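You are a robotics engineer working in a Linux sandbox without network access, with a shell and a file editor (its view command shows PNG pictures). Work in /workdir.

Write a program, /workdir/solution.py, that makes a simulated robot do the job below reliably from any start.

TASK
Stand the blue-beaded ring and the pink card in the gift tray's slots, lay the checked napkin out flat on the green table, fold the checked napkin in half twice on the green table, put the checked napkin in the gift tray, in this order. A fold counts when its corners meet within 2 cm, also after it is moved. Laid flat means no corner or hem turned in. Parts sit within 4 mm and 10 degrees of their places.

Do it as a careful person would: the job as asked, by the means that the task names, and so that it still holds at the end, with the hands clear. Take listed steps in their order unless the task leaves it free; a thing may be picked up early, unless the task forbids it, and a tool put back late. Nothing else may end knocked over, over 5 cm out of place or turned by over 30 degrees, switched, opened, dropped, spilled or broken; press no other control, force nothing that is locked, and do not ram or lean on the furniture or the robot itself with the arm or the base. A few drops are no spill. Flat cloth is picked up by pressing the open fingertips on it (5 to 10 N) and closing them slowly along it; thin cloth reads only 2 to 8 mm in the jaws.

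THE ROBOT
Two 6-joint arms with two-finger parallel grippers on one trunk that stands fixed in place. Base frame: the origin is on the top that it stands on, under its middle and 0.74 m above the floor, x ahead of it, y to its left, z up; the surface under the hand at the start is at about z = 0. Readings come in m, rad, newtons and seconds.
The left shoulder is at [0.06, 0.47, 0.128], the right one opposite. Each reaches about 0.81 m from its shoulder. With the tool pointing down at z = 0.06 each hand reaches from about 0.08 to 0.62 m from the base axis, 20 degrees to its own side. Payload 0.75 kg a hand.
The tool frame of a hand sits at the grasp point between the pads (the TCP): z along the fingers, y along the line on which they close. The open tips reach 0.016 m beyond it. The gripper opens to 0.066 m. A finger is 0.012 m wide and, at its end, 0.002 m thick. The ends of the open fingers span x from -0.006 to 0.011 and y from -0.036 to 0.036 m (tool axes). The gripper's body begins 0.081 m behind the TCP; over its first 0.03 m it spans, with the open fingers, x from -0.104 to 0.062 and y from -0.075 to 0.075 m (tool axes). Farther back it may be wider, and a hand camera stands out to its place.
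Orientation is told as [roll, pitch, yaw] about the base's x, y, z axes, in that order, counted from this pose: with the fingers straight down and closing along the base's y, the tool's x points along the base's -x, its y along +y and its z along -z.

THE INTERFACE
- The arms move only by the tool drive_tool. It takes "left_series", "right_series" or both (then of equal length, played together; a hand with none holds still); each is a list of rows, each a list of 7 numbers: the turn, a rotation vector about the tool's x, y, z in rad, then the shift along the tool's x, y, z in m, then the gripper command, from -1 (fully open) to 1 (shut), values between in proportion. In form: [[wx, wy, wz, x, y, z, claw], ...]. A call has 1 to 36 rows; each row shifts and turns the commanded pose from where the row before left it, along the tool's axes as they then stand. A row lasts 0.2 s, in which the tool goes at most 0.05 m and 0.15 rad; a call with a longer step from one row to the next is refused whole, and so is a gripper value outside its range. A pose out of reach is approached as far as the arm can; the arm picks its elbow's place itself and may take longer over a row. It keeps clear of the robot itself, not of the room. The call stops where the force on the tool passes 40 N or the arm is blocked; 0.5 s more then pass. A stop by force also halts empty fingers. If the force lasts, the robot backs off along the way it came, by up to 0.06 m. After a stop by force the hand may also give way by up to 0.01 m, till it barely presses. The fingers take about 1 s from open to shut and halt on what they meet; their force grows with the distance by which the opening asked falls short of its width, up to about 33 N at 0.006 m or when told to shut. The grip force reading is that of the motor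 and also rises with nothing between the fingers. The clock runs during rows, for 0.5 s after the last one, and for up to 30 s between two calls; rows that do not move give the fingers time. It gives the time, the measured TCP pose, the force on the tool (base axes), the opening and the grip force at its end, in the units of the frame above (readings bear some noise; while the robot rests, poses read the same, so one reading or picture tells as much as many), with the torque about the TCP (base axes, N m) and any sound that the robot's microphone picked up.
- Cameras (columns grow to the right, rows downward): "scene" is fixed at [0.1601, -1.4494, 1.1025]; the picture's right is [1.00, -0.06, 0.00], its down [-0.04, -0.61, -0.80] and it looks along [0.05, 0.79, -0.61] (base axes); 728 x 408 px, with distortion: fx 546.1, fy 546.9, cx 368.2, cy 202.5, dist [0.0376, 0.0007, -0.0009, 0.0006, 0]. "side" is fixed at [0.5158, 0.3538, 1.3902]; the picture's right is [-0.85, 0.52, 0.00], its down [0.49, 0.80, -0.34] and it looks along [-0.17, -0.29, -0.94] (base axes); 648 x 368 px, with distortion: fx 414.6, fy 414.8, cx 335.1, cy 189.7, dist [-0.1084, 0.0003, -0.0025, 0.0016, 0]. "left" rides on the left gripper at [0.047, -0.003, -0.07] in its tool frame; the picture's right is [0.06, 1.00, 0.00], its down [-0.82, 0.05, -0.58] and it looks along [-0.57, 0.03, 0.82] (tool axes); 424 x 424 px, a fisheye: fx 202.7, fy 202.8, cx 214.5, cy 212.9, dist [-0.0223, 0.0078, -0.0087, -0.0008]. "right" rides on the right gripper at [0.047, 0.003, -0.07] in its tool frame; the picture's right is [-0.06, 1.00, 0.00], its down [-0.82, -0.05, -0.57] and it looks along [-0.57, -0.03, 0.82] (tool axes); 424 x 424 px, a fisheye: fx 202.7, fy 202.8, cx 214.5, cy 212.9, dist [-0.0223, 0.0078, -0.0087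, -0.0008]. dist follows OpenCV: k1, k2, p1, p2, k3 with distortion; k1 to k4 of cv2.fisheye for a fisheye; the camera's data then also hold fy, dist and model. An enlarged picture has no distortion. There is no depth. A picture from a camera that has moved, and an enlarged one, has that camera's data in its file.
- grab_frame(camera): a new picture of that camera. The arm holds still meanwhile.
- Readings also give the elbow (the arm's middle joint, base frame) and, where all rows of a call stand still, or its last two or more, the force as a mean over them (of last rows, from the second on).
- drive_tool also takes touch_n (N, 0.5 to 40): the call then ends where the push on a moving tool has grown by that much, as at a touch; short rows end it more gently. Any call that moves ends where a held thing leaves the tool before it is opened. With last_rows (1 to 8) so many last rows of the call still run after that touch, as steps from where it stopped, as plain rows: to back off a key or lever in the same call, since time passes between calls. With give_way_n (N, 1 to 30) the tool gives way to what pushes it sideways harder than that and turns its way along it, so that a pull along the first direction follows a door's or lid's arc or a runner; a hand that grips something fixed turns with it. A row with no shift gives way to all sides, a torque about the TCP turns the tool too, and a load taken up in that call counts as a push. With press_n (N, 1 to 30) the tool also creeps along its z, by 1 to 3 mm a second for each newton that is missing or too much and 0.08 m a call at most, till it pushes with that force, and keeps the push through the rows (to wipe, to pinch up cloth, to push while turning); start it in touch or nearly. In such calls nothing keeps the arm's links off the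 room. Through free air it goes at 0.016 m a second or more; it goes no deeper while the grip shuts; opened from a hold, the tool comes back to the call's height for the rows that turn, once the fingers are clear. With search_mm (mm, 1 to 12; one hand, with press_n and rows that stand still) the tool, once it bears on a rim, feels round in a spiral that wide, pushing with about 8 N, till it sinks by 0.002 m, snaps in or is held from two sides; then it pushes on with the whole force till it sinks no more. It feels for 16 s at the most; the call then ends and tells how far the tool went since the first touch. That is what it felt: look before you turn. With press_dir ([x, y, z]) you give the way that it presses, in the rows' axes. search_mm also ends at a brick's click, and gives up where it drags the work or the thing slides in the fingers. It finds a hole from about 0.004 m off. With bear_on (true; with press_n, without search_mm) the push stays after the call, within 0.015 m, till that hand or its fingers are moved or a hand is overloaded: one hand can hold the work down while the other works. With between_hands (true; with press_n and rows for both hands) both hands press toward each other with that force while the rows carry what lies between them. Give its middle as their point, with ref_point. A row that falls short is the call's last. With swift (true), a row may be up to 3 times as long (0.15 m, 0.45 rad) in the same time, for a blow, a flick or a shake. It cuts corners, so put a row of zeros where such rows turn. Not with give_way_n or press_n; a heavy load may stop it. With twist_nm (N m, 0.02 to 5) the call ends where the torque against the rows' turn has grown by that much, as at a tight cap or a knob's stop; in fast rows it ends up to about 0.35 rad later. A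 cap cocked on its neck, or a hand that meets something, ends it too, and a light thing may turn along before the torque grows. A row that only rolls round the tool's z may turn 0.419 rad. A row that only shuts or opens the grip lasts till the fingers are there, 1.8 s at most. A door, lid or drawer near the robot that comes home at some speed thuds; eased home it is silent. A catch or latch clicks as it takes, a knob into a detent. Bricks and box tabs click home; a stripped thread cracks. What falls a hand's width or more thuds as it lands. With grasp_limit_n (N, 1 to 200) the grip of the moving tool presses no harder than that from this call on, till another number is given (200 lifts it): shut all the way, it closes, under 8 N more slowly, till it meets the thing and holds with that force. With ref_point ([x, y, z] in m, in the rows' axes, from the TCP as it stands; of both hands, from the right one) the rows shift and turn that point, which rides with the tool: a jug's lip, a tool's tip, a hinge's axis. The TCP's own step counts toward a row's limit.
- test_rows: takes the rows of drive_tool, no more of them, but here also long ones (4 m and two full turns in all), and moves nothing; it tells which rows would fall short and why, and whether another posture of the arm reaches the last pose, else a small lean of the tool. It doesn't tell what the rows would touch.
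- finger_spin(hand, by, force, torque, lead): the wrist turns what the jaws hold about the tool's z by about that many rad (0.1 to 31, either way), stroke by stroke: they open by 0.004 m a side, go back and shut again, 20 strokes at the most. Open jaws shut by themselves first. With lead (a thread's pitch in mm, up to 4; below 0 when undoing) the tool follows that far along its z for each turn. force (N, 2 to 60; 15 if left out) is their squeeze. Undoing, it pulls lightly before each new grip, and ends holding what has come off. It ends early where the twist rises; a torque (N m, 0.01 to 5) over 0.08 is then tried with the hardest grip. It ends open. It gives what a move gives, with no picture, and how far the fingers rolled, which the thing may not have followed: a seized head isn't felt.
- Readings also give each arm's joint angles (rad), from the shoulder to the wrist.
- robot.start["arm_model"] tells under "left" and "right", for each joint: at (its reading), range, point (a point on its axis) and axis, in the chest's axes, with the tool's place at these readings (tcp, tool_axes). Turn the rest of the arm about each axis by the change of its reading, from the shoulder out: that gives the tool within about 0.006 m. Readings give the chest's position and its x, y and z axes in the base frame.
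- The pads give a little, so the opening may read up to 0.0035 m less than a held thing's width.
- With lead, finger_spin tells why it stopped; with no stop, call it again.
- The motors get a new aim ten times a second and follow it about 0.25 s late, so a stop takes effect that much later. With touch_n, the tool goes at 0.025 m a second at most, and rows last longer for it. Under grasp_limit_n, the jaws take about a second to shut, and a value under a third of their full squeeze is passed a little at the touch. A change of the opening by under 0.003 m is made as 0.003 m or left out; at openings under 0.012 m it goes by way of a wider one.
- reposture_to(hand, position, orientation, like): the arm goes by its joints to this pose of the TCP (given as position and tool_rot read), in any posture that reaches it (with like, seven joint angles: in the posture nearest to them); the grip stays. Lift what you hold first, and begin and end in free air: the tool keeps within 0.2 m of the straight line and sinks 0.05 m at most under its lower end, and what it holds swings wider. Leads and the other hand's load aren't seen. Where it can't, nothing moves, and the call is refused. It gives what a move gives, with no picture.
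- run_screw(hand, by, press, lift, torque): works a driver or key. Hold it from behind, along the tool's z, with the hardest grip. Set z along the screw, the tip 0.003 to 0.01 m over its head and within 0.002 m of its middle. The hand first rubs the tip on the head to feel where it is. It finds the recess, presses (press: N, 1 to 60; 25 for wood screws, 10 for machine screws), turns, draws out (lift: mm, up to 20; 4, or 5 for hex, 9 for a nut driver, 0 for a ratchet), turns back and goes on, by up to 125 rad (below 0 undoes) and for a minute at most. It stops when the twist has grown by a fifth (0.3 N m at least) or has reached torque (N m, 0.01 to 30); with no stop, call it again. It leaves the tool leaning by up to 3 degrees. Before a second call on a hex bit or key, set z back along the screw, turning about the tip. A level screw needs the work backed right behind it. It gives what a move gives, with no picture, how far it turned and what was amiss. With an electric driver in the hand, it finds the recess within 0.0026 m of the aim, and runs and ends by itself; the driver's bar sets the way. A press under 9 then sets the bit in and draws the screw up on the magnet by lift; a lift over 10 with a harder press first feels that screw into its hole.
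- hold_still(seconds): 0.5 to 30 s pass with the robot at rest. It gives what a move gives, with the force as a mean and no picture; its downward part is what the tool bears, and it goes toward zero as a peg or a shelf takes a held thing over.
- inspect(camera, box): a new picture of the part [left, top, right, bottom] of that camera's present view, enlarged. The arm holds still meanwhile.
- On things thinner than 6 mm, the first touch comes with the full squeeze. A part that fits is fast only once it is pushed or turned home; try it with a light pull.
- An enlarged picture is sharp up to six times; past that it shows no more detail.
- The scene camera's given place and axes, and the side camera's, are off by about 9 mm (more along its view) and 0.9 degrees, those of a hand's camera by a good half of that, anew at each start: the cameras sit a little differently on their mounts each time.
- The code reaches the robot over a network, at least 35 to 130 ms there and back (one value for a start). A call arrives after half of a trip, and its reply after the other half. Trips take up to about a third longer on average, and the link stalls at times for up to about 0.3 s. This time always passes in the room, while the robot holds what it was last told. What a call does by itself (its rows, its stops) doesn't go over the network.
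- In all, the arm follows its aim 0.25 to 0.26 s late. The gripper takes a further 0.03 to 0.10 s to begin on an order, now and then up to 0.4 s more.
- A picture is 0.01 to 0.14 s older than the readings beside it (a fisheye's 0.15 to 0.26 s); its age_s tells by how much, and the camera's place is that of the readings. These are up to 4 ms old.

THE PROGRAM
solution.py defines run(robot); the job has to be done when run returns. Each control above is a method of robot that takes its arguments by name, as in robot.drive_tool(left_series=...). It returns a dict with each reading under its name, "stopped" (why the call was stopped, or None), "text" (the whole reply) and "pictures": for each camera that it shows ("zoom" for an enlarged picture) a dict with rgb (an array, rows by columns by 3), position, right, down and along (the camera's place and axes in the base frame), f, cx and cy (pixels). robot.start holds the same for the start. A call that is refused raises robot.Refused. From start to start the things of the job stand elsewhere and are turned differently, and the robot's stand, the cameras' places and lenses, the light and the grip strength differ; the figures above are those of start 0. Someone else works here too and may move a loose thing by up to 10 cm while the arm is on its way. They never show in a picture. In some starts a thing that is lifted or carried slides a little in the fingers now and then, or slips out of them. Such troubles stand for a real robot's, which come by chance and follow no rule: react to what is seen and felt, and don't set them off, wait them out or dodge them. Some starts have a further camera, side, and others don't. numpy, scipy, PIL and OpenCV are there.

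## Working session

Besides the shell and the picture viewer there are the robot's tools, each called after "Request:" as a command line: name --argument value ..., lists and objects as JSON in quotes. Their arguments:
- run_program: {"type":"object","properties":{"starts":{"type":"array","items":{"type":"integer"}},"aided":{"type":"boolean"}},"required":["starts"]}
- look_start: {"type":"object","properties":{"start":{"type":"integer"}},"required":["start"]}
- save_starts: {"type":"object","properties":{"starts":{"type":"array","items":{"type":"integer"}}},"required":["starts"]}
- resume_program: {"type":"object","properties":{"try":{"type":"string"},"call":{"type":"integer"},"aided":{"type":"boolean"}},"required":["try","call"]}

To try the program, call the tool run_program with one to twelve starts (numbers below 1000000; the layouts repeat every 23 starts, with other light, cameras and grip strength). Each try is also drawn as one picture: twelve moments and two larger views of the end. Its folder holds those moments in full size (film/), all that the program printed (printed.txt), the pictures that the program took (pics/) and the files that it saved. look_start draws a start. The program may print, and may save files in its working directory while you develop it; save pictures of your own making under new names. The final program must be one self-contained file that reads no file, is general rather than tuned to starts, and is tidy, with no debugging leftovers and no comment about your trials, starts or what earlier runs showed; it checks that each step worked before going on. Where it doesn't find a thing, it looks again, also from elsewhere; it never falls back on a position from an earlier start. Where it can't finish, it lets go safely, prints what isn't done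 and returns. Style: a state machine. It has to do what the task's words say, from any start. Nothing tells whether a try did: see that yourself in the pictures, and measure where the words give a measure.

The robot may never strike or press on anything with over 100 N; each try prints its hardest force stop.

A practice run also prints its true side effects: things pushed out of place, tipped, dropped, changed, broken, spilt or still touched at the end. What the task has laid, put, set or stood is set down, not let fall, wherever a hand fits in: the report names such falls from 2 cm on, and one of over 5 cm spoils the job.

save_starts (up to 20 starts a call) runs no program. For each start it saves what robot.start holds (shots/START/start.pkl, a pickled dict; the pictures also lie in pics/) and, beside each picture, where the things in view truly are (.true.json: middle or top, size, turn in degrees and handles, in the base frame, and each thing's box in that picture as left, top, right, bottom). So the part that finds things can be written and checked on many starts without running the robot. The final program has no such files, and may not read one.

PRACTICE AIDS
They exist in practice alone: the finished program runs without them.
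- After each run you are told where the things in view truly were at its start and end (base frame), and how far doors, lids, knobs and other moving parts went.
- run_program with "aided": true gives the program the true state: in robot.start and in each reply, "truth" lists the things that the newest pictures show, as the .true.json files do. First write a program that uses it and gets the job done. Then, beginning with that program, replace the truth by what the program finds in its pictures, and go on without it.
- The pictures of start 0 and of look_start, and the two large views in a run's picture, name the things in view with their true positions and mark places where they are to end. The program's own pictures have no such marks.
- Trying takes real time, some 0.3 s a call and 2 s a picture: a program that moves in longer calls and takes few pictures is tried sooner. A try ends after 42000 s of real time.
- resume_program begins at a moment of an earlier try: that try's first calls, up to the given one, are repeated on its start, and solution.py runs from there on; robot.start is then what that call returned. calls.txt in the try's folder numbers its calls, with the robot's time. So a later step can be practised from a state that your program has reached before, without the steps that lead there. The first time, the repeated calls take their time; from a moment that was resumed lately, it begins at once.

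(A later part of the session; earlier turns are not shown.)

```bash
cd /workdir && wc -l src/*.py dev/*.py && cat src/g_cloth.py
```

```text
   137 src/a_head.py
   207 src/b_arm.py
   127 src/c_picture.py
   166 src/d_calib.py
   265 src/e_body.py
   263 src/f_map.py
   308 src/f_things.py
   734 src/g_cloth.py
   525 src/h_parts.py
   363 src/i_job.py
    83 dev/aided.py
    46 dev/base.py
    36 dev/build.py
    58 dev/cam.py
    45 dev/clasp.py
    10 dev/crop.py
    34 dev/dry.py
     5 dev/drylab.py
   109 dev/ear.py
    61 dev/edgefit.py
    56 dev/exp.py
    36 dev/fake.py
    77 dev/fingerfit.py
    21 dev/flaws.py
    17 dev/fric.py
    33 dev/gates.py
    23 dev/gf2.py
    43 dev/glob_fit.py
    43 dev/harness.py
    86 dev/job.py
    25 dev/kin.py
    87 dev/lab.py
    51 dev/lays.py
    37 dev/page.py
    41 dev/parts.py
    21 dev/sum.py
    20 dev/t_cal.py
    11 dev/t_col.py
    20 dev/t_col2.py
    13 dev/t_col3.py
    29 dev/t_dims.py
     6 dev/t_find.py
     9 dev/t_fing.py
    13 dev/t_fit.py
     8 dev/t_grain.py
    28 dev/t_lie2.py
    23 dev/t_lie_grasp.py
    21 dev/t_lying.py
     7 dev/t_map.py
    18 dev/t_near.py
    16 dev/t_pat.py
    10 dev/t_plan.py
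    19 dev/t_reach.py
    22 dev/t_rect.py
     8 dev/t_view.py
    17 dev/test_calib_offline.py
    21 dev/two.py
  4618 total
from f_map import *

# ---------------------------------------------------------------------------- handling the napkin

HOVER = 0.08
TOUCH = 0.005               # height of fingertips that just touch the cloth
DEEP_BITE = 0.048           # the jaws' opening for a pinch through all layers
FOLD_BITE = 0.054           # and for one in which a finger pushes an edge up against the other one
BENCH = np.array([0.35, 0.02, 0.0])                     # where both hands work with ease
WORK = Box(np.array([0.38, 0.01, 0.0]), 0.0, (0.52, 0.42), 1.0)     # what the napkin sweeps over
SCOOP = 0.95                # lean of the fingers when one of them slips under an edge
CLASP_PLACE, CLASP_DEPTH = 0.074, 0.024     # of the clasp for the second fold, from the open edge and from the hem
OVERHANG = 0.023                            # of the hem there, beyond the table's edge
# The way of that fold, on which the flap hangs about plumb: how far the hand is from where the hem lay, how high,
# and the lean of its fingers.
PAGE_WAY = [(0.045, 0.038, 1.05), (0.082, 0.072, 0.7), (0.128, 0.115, 0.3), (0.172, 0.132, 0.0),
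            (0.22, 0.09, -0.1), (0.262, 0.05, -0.3), (0.294, 0.025, -0.6), (0.309, 0.014, -0.75)]
# The last of a neat lay: how far the hands are ahead of their end, inside it and above it. Hanging corners
# are drawn outward as they touch down; a fold's layers are drawn straight.
LANDINGS = {"across": (0.0, None),
            "hem": (0.0, [(-0.012, 0.0, 0.036), (0.01, 0.0, 0.026), (-0.004, 0.017, 0.006), (-0.008, 0.023, 0.0), (0.0, 0.0, 0.0)]),
            "corner": (0.035, [(-0.04, 0.0, 0.03), (-0.02, 0.0, 0.004), (0.0, 0.0, 0.0)]),
            "side": (0.085, [(-0.02, 0.0, 0.055), (-0.068, 0.0, 0.009), (-0.06, 0.0, 0.004), (0.0, 0.0, 0.0)])}
FOLD_LANDING = [(-0.015, 0.0, 0.022), (0.004, 0.0, 0.01), (0.0, 0.0, 0.0)]
# How a pinched tuck is lifted, and drawn inward till it trails: how far the hand has come, how high, and its lean.
UNTUCKING = [(0.0, 0.035, 0.6), (0.01, 0.025, 0.6), (0.025, 0.014, 0.4), (0.035, TOUCH + 0.001, 0.0)]
V = {}  # dev

# The left hand's poses at its pinch and raised, the way out from the spine, the right hand's way in and its joint angles.
Clasp = namedtuple("Clasp", "pin raised outward entry q")

# For the flat, the halved and the quartered napkin: the ranges of its long and its short sides, how far its outline
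# may stray from them, and how far it may stay from their corners.
OUTLINES = [([(0.33, 0.36), (0.33, 0.36)], 0.007, 0.008),
            ([(0.33, 0.354), (0.16, 0.18)], 0.0055, 0.014),
            ([(0.16, 0.184), (0.155, 0.184)], 0.005, 0.015)]


def lookout(body, arm, centre, others):
    """Joint angles for a look at the table round a point, clear of the other arm at all of these; or None."""
    poses, costs = [], []
    for out, aside, z in itertools.product((0, 0.05, 0.1, 0.17, 0.25, 0.35), (0.14, 0.2), (0.3, 0.34)):
        near = at_height(centre, z) + arm.side * aside * Y
        tip = near + out * unit(at_height(arm.shoulder - near, 0))
        aim = at_height(centre, 0) + arm.side * 0.05 * Y - tip
        poses.append(Pose(tip, attitude(bearing(tip - arm.shoulder), np.arctan2(norm(aim[:2]), z), bearing(aim))))
        costs.append(2 * norm(aim[:2]))
    return next((choice.q for choice in body.ranked(arm, poses, costs)
                 if all(body.gaps({arm: choice.q, body.other(arm): q})[0, :3].min() > 0.02 for q in others)), None)


def overview(body, centre):
    """Look at the table round a point, with each hand that gets near enough."""
    postures, lookers = {arm: arm.parked for arm in body.arms}, []
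    for arm in body.arms:
        q = lookout(body, arm, centre, [postures[body.other(arm)]])
        if q is not None:
            postures[arm] = q
            lookers.append(arm)
    body.travel(postures, widths=dict.fromkeys(body.arms, OPEN))
    return [body.look(arm) for arm in lookers]


def see_napkin(body, near):
    """The napkin from above. It is looked for round a point first, and then all over the table."""
    for place in (near, BENCH, BENCH + 0.33 * Y, BENCH - 0.33 * Y, BENCH - 0.25 * X):
        try:
            top = TopView(overview(body, place), body.room)
        except Unseen:
            continue
        if norm(top.middle - place) < 0.12 and top.hidden < 0.02:
            return top
        return TopView(overview(body, top.middle), body.room)
    raise Trouble("the napkin is nowhere to be seen")


def level_choices(body, arm, tip, yaws, costs):
    """Poses at a point that have both fingertips level, easiest first."""
    out = tip - arm.shoulder
    ways = [(Pose(tip, attitude(yaw, lean)), cost) for yaw, cost in zip(yaws, costs)
            for lean in np.arange(-0.75, 0.76, 0.15) if lean * np.cos(yaw - bearing(out)) > -0.2 or norm(out[:2]) < 0.45]
    return body.ranked(arm, *zip(*ways), skip=["bed"])


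def pinch_choices(body, arm, grip, askew=(0, 0.25, -0.25)):
    turns = np.tile(askew, 2)
    with arm.supposing(DEEP_BITE):
        return level_choices(body, arm, at_height(grip.p, TOUCH),
                             grip.across + np.repeat([0.5, -0.5], len(askew)) * np.pi + turns, 1.5 * np.abs(turns))


def compatible(body, choices):
    """A choice for each of one or two hands, such that the arms keep apart; with their cost, easiest first."""
    balls = {arm: [arm.balls(choice.q) for choice in choices[arm]] for arm in choices}
    sets = []
    for picks in itertools.product(*(zip(choices[arm], balls[arm]) for arm in choices)):
        chosen, hulls = zip(*picks)
        gap = gap_between(*hulls) - 0.012 if len(hulls) > 1 else 1.0
        if gap > 0:
            sets.append((sum(choice.cost for choice in chosen) + np.exp(-gap / 0.02), dict(zip(choices, chosen))))
    return sorted(sets, key=lambda option: option[0])


def hovering(arm, pose, height=HOVER):
    above = shifted(pose, height * Z)
    return above if arm.solve(above) is not None else arm.upright(above.p, yaw_of(pose.R))


def holds_cloth(arm):
    return arm.cargo is None and arm.width < 0.001 and arm.gap > 0.0007


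def approach(body, poses, bite):
    """Take the hands to above these poses, any other hand out of the way."""
    postures = {arm: arm.solve(hovering(arm, poses[arm])) if arm in poses else arm.parked for arm in body.arms}
    body.travel(postures, widths=dict.fromkeys(poses, bite))


def press(body, poses, force):
    """Lower the open fingertips onto the cloth at these poses."""
    body.move({arm: shifted(pose, 0.01 * Z) for arm, pose in poses.items()}, step=0.025, rest=1, skip=["bed"])
    body.move(poses, step=0.008, rest=1, free=False, skip=["bed"])
    body.bear_down(list(poses), force)
    LOG('press', poses)


def lift(body, arms, by=0.018):
    """Raise the shut jaws a little, and make sure that they hold the cloth."""
    for arm in arms:
        arm.push = np.zeros(3)
    body.move({arm: hovering(arm, arm.aim, by) for arm in arms}, step=0.004, free=False, skip=["bed", "arms"])
    LOG('lifted', arms)
    if not all(map(holds_cloth, arms)):
        raise Trouble("a pinch came up empty")


def before_nip(poses, bite, ways):
    return {arm: shifted(pose, bite / 2 * ways[arm]) for arm, pose in poses.items()} if ways else poses


def check_nip(body, choices, bite, ways):
    """Make sure that the hands have a way down to a pinch, and through it."""
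    starts = before_nip({arm: choice.pose for arm, choice in choices.items()}, bite, ways)
    with ExitStack() as stack:
        for arm in choices:
            stack.enter_context(arm.supposing(bite))
        body.plan({arm: [shifted(start, -0.004 * Z), shifted(start, 0.01 * Z), hovering(arm, start)] for arm, start in starts.items()},
                  {arm: choice.q for arm, choice in choices.items()}, 0.025, ["bed"] + ["arms"] * (len(choices) == 1))


def nip(body, poses, bite, ways=None):
    """Pinch the cloth at these poses; with ways, only the finger that lies toward its hand's way moves."""
    starts = before_nip(poses, bite, ways)
    approach(body, starts, bite)
    press(body, starts, 4)
    if ways:
        work_jaws(body, ways, 0.0)
    else:
        body.grip(dict.fromkeys(poses, 0.0), pace=0.006)
    LOG('shut', poses)


def pinch(body, poses, bite=BITE, ways=None):
    nip(body, poses, bite, ways)
    lift(body, list(poses))


def work_jaws(body, ways, width):
    """Open or shut the jaws, slowly; of each hand only the finger that lies toward its way moves."""
    count = max(1, int(max(abs(width - arm.width) for arm in ways) / 0.007))
    widths = {arm: np.linspace(arm.width, width, count + 1)[1:] for arm in ways}
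    paths = {arm: [shifted(arm.aim, way * (w - arm.width) / 2) for w in widths[arm]] for arm, way in ways.items()}
    plans = body.plan(paths, {arm: arm.goal for arm in ways}, skip=["bed"])
    body.play({arm: list(zip(plans[arm], widths[arm])) for arm in ways}, free=False)


def withdraw(body, arms, width=None):
    """Raise the hands off the cloth: straight up, or else back along their fingers or toward their shoulders."""
    for arm in arms:
        arm.push = np.zeros(3)
    for clear in (hovering, lambda arm, pose: backed(pose, HOVER),
                  lambda arm, pose: shifted(pose, HOVER * Z + 0.04 * unit(arm.shoulder - pose.p)),
                  lambda arm, pose: arm.upright(pose.p + HOVER * Z, yaw_of(pose.R), 0.4)):
        try:
            return body.follow({arm: [shifted(arm.aim, 0.015 * Z), clear(arm, shifted(arm.aim, 0.005 * Z))] for arm in arms},
                               step=0.025, skip=["bed"], widths=width and dict.fromkeys(arms, width))
        except NoWay:
            continue
    raise NoWay("the hands can't be raised")


def release(body, arms):
    body.grip(dict.fromkeys(arms, DEEP_BITE), pace=0.008)
    withdraw(body, arms)


def lean_of(pose):
    """The lean that attitude() takes to give a pose with level fingertips."""
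    return np.arctan2(pose.R[:, 2] @ heading(yaw_of(pose.R)), -pose.R[2, 2])


def slide(body, grips, stops, height):
    """Press the open fingertips on the cloth and slide it along the table.

    A stop is a place for the middle between the hands, and the turn that they have made round it by then."""
    middle = np.mean([grip.p for grip in grips.values()], axis=0)
    marks = np.array([np.r_[place[:2], turn] for place, turn in [(middle, 0.0), *stops]])
    shares = np.linspace(0, len(stops), 6 * len(stops) + 1)

    def tip(arm, mark):
        return at_height(at_height(mark, 0) + rot(mark[2] * Z) @ (grips[arm].p - middle), height)

    for _, firsts in compatible(body, {arm: pinch_choices(body, arm, grip)[:12] for arm, grip in grips.items()})[:24]:
        yaws, picks = {arm: yaw_of(first.pose.R) for arm, first in firsts.items()}, [firsts]
        for mark in marks[1:]:
            options = {arm: level_choices(body, arm, tip(arm, mark), [yaws[arm] + mark[2]], [0.0]) for arm in grips}
            picks += [choices for _, choices in compatible(body, options)[:1]]
        if len(picks) < len(marks):
            continue
        paths = {}
        for arm in grips:
            way = np.c_[marks, [lean_of(pick[arm].pose) for pick in picks]]
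            way = np.array([np.interp(shares, range(len(way)), column) for column in way.T]).T
            paths[arm] = [Pose(tip(arm, mark), attitude(yaws[arm] + mark[2], mark[3])) for mark in way]
        try:
            body.plan(paths, {arm: first.q for arm, first in firsts.items()}, skip=["arms"] * (len(grips) == 1))
        except NoWay:
            continue
        starts = {arm: path[0] for arm, path in paths.items()}
        approach(body, starts, DEEP_BITE if len(grips) > 1 else OPEN)
        press(body, starts, 4)
        body.follow({arm: [shifted(pose, (arm.aim.p[2] - height) * Z) for pose in path[1:]] for arm, path in paths.items()},
                    step=0.012, free=False)
        LOG('slid')
        return withdraw(body, list(grips))
    raise NoWay("the hands can't slide the napkin there")


def lower_cloth(body, arms):
    """Bring hands that hold the cloth down to the table: straight down, or else toward the bench."""
    for other in set(body.arms) - set(arms):
        body.travel({other: other.parked})
    offset = at_height(BENCH - np.mean([arm.pose.p for arm in arms], axis=0), 0)
    for share in (0.0, 0.5, 1.0):
        try:
            return body.move({arm: arm.upright(at_height(arm.pose.p + share * offset, 0.015), yaw_of(arm.pose.R), 0.3)
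                              for arm in arms}, step=0.025, free=False, skip=["bed"])
        except NoWay:
            continue


def carried(ways, least=0.0, spacing=0.08):
    """Upright poses along equally long lists of points and yaws, one list for each arm."""
    paths = {arm: [] for arm in ways}
    for k in range(len(next(iter(ways.values()))) - 1):
        count = int(max(norm(way[k + 1][0] - way[k][0]) for way in ways.values()) / spacing) + 1
        for arm, way in ways.items():
            (a, u), (b, v) = way[k:k + 2]
            paths[arm] += [arm.upright(a + (b - a) * t, u + (v - u) * t, least) for t in np.arange(1, count + 1) / count]
    return paths


def staleness(point, used):
    """How near a point is to places where pinches led nowhere."""
    return sum(np.exp(-(norm((point - other)[:2]) / 0.035) ** 2) for other in used)


def trail_lines(body, arm):
    """Where the far corner of a trailed napkin may come to lie, and the way it is trailed; best first."""
    x, y, angle = np.array(list(itertools.product(np.arange(0.2, 0.56, 0.03), np.arange(-0.12, 0.13, 0.03),
                                                  np.arange(0, 2 * np.pi, 0.15)))).T
    tails, alongs = np.c_[x, y, 0 * x], np.c_[np.cos(angle), np.sin(angle), 0 * x]
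    covered = (tails[:, None] + np.array([0, 0.13, 0.13, 0.28, 0.28, 0.45])[:, None] * alongs[:, None]
< truncated lines 333-499 >
...oulder) + norm(pin - body.other(arm).shoulder)):
        other = body.other(arm)
        choices = {arm: pinch_choices(body, arm, Grip(start, bearing(out)), [0])[:10],
                   other: pinch_choices(body, other, Grip(pin, bearing(out)), (0, 0.5, -0.5))[:10]}
        for (_, chosen), beyond in itertools.product(compatible(body, choices)[:10], (0.015, -0.005)):
            R = chosen[arm].pose.R
            path = [Pose(at_height(start - by * out, z), rot(-lean * aside) @ R) for by, z, lean in [(0, TOUCH, 0), *way]]
            path.append(Pose(line[0] + (inset + flaw.size + beyond) * out, R))
            try:
                with arm.supposing(bite), other.supposing(bite):
                    body.plan({arm: path, other: [chosen[other].pose] * len(path)}, {a: c.q for a, c in chosen.items()})
                return arm, path, chosen[other].pose
            except NoWay:
                continue
    return None


def mend(body, flaw, arm, path, pin):
    """Stroke the napkin out over a flaw while the other hand holds it down; a tuck is first lifted and drawn open."""
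    bite = V.get('bite', 0.036) if flaw.tucked else 0.025
    starts = {arm: shifted(path[0], flaw.tucked * bite / 2 * flaw.outward), body.other(arm): pin}
    approach(body, starts, bite)
    press(body, starts, 4)
    if flaw.tucked:
        work_jaws(body, {arm: flaw.outward}, 0.0)
        LOG('mend', 'shut', arm, flaw)
        arm.push = np.zeros(3)
        body.follow({arm: path[1:-1]}, step=0.008, rest=1, free=False)
        LOG('mend', 'landed', arm, flaw)
        body.bear_down([arm], 3)
        work_jaws(body, {arm: flaw.outward}, 0.025)
    arm.push = -V.get('iron', 2.5) * Z
    body.move({arm: Pose(at_height(path[-1].p, arm.aim.p[2]), path[-1].R)}, step=0.012, free=False)
    LOG('mend', 'stroked', arm, flaw)
    withdraw(body, body.arms)


def fold_grips(corners, along, inset):
    """Grips at the middles of those two sides of the napkin that run about along a direction."""
    k = np.argmax(np.abs(unit(np.roll(corners, -1, 0) - corners)[:2] @ along))
    a, b, c, d = np.roll(corners, -k, 0)
    first, second = (a + b) / 2, (c + d) / 2
    inward = unit(second - first)
    return [Grip(first + inset * inward, bearing(b - a)), Grip(second - inset * inward, bearing(c - d))]


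def lay_fold(body, lay, stroke):
    """Lift the pinched napkin so that it hangs in halves, and lay it down so.

    The rear fingers stay put as the jaws open, and then stroke the fold over."""
    lay.run()
    body.settle({arm: shifted(arm.aim, 0.003 * Z) for arm in body.arms}, 0.0015, 1)
    work_jaws(body, dict.fromkeys(body.arms, -X), 0.03)
    LOG('cloth', 'opened')
    body.move({arm: shifted(arm.aim, -stroke * X) for arm in body.arms}, step=0.008, free=False)
    LOG('stroked')
    withdraw(body, body.arms)


def fold_first(body, corners):
    """Fold the flat napkin by the middles of two sides; its open edge comes to face away from the robot."""
    options, grips = [], fold_grips(corners + 0.002 * X, X, 0.013)
    for ends in (grips, grips[::-1]):
        turn = wrap(np.pi / 2 - bearing(ends[0].p - ends[1].p), np.pi)
        pairs = compatible(body, {arm: pinch_choices(body, arm, grip, [0])[:14] for arm, grip in zip(body.arms, ends)})
        options += [(cost + 5 * x, (body, choices, corners.mean(0), turn, x * X, 0.146, -0.27 * X, FOLD_LANDING))
                    for cost, choices in pairs[:3] for x in (0.24, 0.27)]
    lay = first_lay(options)
    if lay is None:
        raise NoWay("the napkin can't be folded where it lies")
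    pinch(body, lay.poses, DEEP_BITE)
    lay_fold(body, lay, 0.03)


def rolled(way, roll, skew, sense):
    """Tool axes whose jaws close in the upright plane of a way; the fingers lean along it by roll, to its left by skew."""
    return rot(-roll * np.cross(Z, way)) @ rot(skew * way) @ attitude(bearing(way) + sense * np.pi / 2)


def edge_of(corners, facing):
    """The ends of the napkin's side that about faces a way, the left one first as seen from outside."""
    return [corners[np.argmax(corners @ (facing + side * np.cross(facing, Z)))] for side in (1, -1)]


def clasps(body, corners, way, skews, layers):
    """Ways to clasp the folded napkin by the middle of the edge where a way enters it, easiest first.

    The spine lies to the left of the way."""
    (left, right), (spine, loose) = body.arms, edge_of(corners, -way)
    across = unit(loose - spine)
    way = np.cross(Z, across)

    def point(along, inset, z):
        return at_height(spine + along * way + inset * across, z)

    def scooping(R, along, z):
        """The right hand's pose that has its lower fingertip at a place."""
        return Pose(point(along, 0.1, z) + OPEN / 2 * R[:, 1] * np.sign(R[2, 1]), R)

    turns = [rot(-0.035 * layers * way) @ attitude(bearing(way) + turn, lean, bearing(way))
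             for turn in (0, np.pi) for lean in (0, 0.2, -0.2, -0.4)]
    pins = body.ranked(left, [Pose(point(0.025, 0.035, TOUCH + 0.0005 * layers), R) for R in turns])
    for _, pin, q in pins[:2]:
        raised = [Pose(at_height(pin.p + 0.02 * way + 0.02 * across, 0.05), rot(-skew * way) @ pin.R) for skew in (0.15, 0.3, 0.5)]
        ways = list(itertools.product(skews, (1, -1)))
        entries = [scooping(rolled(way, SCOOP, *lean), 0.02, 0.007) for lean in ways]
        with left.supposing(0.0), right.supposing(OPEN):
            pairs = compatible(body, {left: body.ranked(left, raised), right: body.ranked(right, entries)})
        for _, choices in pairs[:12]:
            R = choices[right].pose.R
            entry = [scooping(R, -0.012, 0.047), scooping(R, -0.012, 0.007), choices[right].pose]
            try:
                body.plan({left: [shifted(pin, -FOLD_BITE / 2 * across), pin, choices[left].pose]}, {left: q}, skip=["arms"])
                body.plan({right: entry}, {right: choices[right].q}, skip=["arms"])
                yield Clasp(pin, choices[left].pose, -across, entry, choices[right].q)
            except NoWay:
                continue


def clasp(body, plan):
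    """Take an edge with all its layers as they lie: the left hand raises it, and the right one gets a finger under it."""
    left, right = body.arms
    LOG('page', [np.round(p.R[:, 2], 1).tolist() + [round(float(p.R[0, 0]), 1)] for p in [plan.pin, plan.raised, plan.entry[2]]])
    nip(body, {left: plan.pin}, FOLD_BITE, {left: plan.outward})
    LOG('cloth', 'nipped')
    left.push = np.zeros(3)
    body.move({left: plan.raised}, step=0.008, free=False)
    LOG('lifted', [left])
    LOG('cloth', 'pinched')
    if not holds_cloth(left):
        raise Trouble("a pinch came up empty")
    body.travel({right: right.solve(plan.entry[0], plan.q)}, widths={right: OPEN})
    body.move({right: plan.entry[1]}, step=0.015, rest=1)
    body.move({right: plan.entry[2]}, step=0.008, rest=1, free=False)
    body.grip({right: 0.0}, pace=0.009)
    LOG('cloth', 'clasped')
    body.grip({left: 0.03}, pace=0.01)
    body.move({left: backed(left.aim, 0.06)}, step=0.02, skip=["arms"])
    body.travel({left: left.parked})
    LOG('cloth', 'alone')
    if not holds_cloth(right):
        raise Trouble("the clasp missed the edge")


def jaw_toward(arm, way):
    """The way along a hand's jaws that is nearer to this one."""
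    return arm.aim.R[:, 1] * np.sign(arm.aim.R[:, 1] @ way)


def lane(room):
    """Middles and bearings of the halved napkin on its way between mast and tray, till it hangs over the table's edge."""
    rim, inward, stops = room.boxes["near rim"], heading(room.table[0]), []
    for angle, share in ((0.5, 0.0), (0.36, 0.5), (0.22, 1.0)):
        way, left = heading(angle), heading(angle + np.pi / 2)
        tray = (rectangle(rim.centre, rim.yaw, rim.size, 0.0) @ left).max()
        aside = max((tray - MAST_FOOT[0]) / 2, -MAST_FOOT[0] - SIDE / 4 - 0.03) * left
        clasp = aside - SIDE / 2 * way + (CLASP_PLACE - SIDE / 4) * left
        over = -(room.table[3] + OVERHANG + 0.006 + clasp @ inward) / (way @ inward)
        stops.append((aside + (0.29 + share * (over - 0.29)) * way, angle))
    return stops


def half_at_edge(top, middle, way):
    """Corners of the halved napkin that was slid to a place at the table's edge; None if it doesn't lie neatly there."""
    left = np.cross(Z, way)
    loose, hem, spine = (top.side(*(middle + np.reshape(ends, (2, 2)) @ [way, left])) for ends in (
        (-0.11, -0.085, 0.14, -0.085), (0.17, -0.055, 0.17, 0.055), (0.06, 0.085, 0.14, 0.085)))
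    if not (loose and hem and spine):
        return None
    way, left = loose[1], np.cross(Z, loose[1])
    far = crossing((loose[0] + CLASP_PLACE * left, way), hem)
    return rectangle(far - SIDE / 2 * way + (SIDE / 4 - CLASP_PLACE) * left, bearing(way), (SIDE, SIDE / 2), 0.0)


def overhang(room, corners):
    """The place where the hem of such a half is clasped, and how far it is beyond the table's edge."""
    hem = corners[0] + CLASP_PLACE * unit(corners[3] - corners[0])
    return hem, -room.on_table(hem)


def plan_turn(body, corners, PAGE_WAY=PAGE_WAY):
    """Postures to begin with, and the right hand's poses that get a finger under the hem and turn it onto the far hem."""
    right, way, (hem, over) = body.right, unit(corners[1] - corners[0]), overhang(body.room, corners)
    ways = list(itertools.product((0.1, 0.3), (1, -1)))

    def scooping(R, along, z):
        return Pose(at_height(hem + along * way, z) + OPEN / 2 * R[:, 1] * np.sign(R[2, 1]), R)

    for (skew, sense), twist in itertools.product(ways, (0.1, 0.3, 0.5)):
        R = rolled(way, 1.3, skew, sense)
        entry = [scooping(R, *place) for place in ((-0.03, 0.08), (-0.03, -0.025), (over - 0.003, -0.022),
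                                                   (over - 0.003, 0.009), (CLASP_DEPTH, 0.009))]
        arc = [Pose(at_height(hem + along * way, z), rolled(way, roll, skew + share * (twist - skew), sense))
               for share, (along, z, roll) in zip(np.linspace(0.2, 1, len(PAGE_WAY)), PAGE_WAY)]
        q = right.solve(entry[0])
        try:
            if q is not None:
                with right.supposing(OPEN):
                    body.plan({right: entry[1:]}, {right: q}, skip=["arms"])
                with right.supposing(0.02):
                    rows = body.plan({right: entry[-1:] + arc + [backed(arc[-1], 0.06)]}, {right: q}, skip=["arms"])[right]
                LOG('page', skew, sense, twist, round(over, 4))
                post = lookout(body, body.left, (corners[1] + corners.mean(0)) / 2, rows)
                if post is not None:
                    return {body.left: post, right: q}, entry[1:], arc
        except NoWay:
            continue
    raise NoWay("the napkin can't be folded where it lies")


def flap_miss(body, goal, ways):
    """How far the flap's corner is from its goal; a flap that lies askew has its corner to that side."""
    top = TopView([body.look(body.left)], body.room, 0.009)
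    askew = top.tip(goal, ways)[1][0] - ways[0]
    miss = at_height(top.tip(goal - 0.003 * ways[0] + 0.12 * askew, ways)[0] - goal, 0)
    LOG('miss', top, goal, ways, askew, miss)
    return miss


def fold_second(body, corners):
    """Clasp the hem of the halved napkin where it hangs over the table's edge, and turn it onto the far hem.

    The left hand watches; where the flap lands amiss, it is raised and laid again before it is let go."""
    right = body.right
    postures, entry, arc = plan_turn(body, corners)
    body.travel(postures, widths={right: OPEN})
    ways = unit(corners[1] - corners[[0, 2]])
    goal = TopView([body.look(body.left)], body.room, 0.005).tip(corners[1] - 0.002 * ways.sum(0), ways)[0] - 0.002 * ways[1]
    body.move({right: entry[0]}, step=0.025, rest=1)
    LOG('cloth', 'before')
    body.move({right: entry[1]}, step=0.008, rest=1, free=False)
    LOG('cloth', 'under')
    body.follow({right: entry[2:]}, step=0.008, rest=1, free=False)
    LOG('cloth', 'in')
    work_jaws(body, {right: jaw_toward(right, Z)}, 0.0)
    body.follow({right: arc[:1]}, step=0.015, free=False)
    LOG('cloth', 'clasped')
    if not holds_cloth(right):
        raise Trouble("the clasp missed the hem")
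    body.follow({right: arc[1:]}, step=0.015, rest=1, free=False)
    shift = np.zeros(3)
    for _ in range(3):
        miss = flap_miss(body, goal, ways)
        if norm(miss) < 0.004:
            break
        raised = [shifted(pose, shift) for pose in arc[-2:3:-1]]
        shift = np.clip(shift - miss, -0.022, 0.022)
        body.follow({right: raised + [shifted(pose, shift) for pose in arc[4:]]}, step=0.015, rest=1, free=False)
    LOG('cloth', 'turned')
    work_jaws(body, {right: jaw_toward(right, Z)}, 0.02)
    body.move({right: backed(right.aim, 0.06)}, step=0.012)
    LOG('cloth', 'left')
    flap_miss(body, goal, ways)  # dev


def folds_of(quad):
    """How often the napkin is folded in half, to judge by its outline; None if that fits no neat fold."""
    pairs = sorted((quad.sides[::2], quad.sides[1::2]), key=lambda pair: -pair.sum())
    for folds, (ranges, strays, cuts) in enumerate(OUTLINES):
        if quad.strays < strays and quad.cuts.max() < cuts and all(
                low < pair.min() and pair.max() < high for pair, (low, high) in zip(pairs, ranges)):
            return folds
    return None


def lies_in(top, bed):
    """Whether the folded napkin lies within the tray's bed, no larger than it was."""
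    size = cv2.minAreaRect(top.outline[:, :2].astype(np.float32))[1]
    inside = box_distance(bed._replace(top=1.0), top.outline).max() < 0.004 and top.hidden < 0.12
    return inside and 0.15 < min(size) and max(size) < 0.19


def stow(body, corners, facing, bed):
    """Clasp the folded napkin by its last fold, which faces the tray, and draw it over the rim onto the bed."""
    right, forward = body.right, heading(bed.yaw - np.pi / 2)
    turn = rot(wrap(bearing(forward) - bearing(facing)) * Z)
    for plan in clasps(body, corners, -facing, (0.0, -0.15, -0.3, 0.15), 4):
        start = plan.entry[-1]
        aside = ((start.p - corners.mean(0)) @ np.cross(Z, facing) - 0.014) * np.cross(Z, forward)
        path = [shifted(start, 0.02 * facing + 0.02 * Z)] + [
            Pose(at_height(bed.centre + aside + along * forward, z), rot(raised * np.cross(Z, -forward)) @ turn @ start.R)
            for along, z, raised in ((-0.12, 0.06, 0.1), (-0.03, 0.055, 0.3), (0.05, 0.035, 0.45), (0.062, 0.026, 0.45))]
        try:
            with right.supposing(0.02):
                body.plan({right: path}, {right: plan.q}, skip=["arms", "bed"])
        except NoWay:
            continue
        clasp(body, plan)
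        body.follow({right: path}, step=0.02, rest=1, free=False, skip=["bed"])
        LOG('cloth', 'drawn')
        work_jaws(body, {right: jaw_toward(right, forward)}, 0.02)
        LOG('cloth', 'opened')
        body.move({right: backed(right.aim, 0.07)}, step=0.012, skip=["bed"])
        return
    raise NoWay("the folded napkin can't be brought to the tray from there")
```

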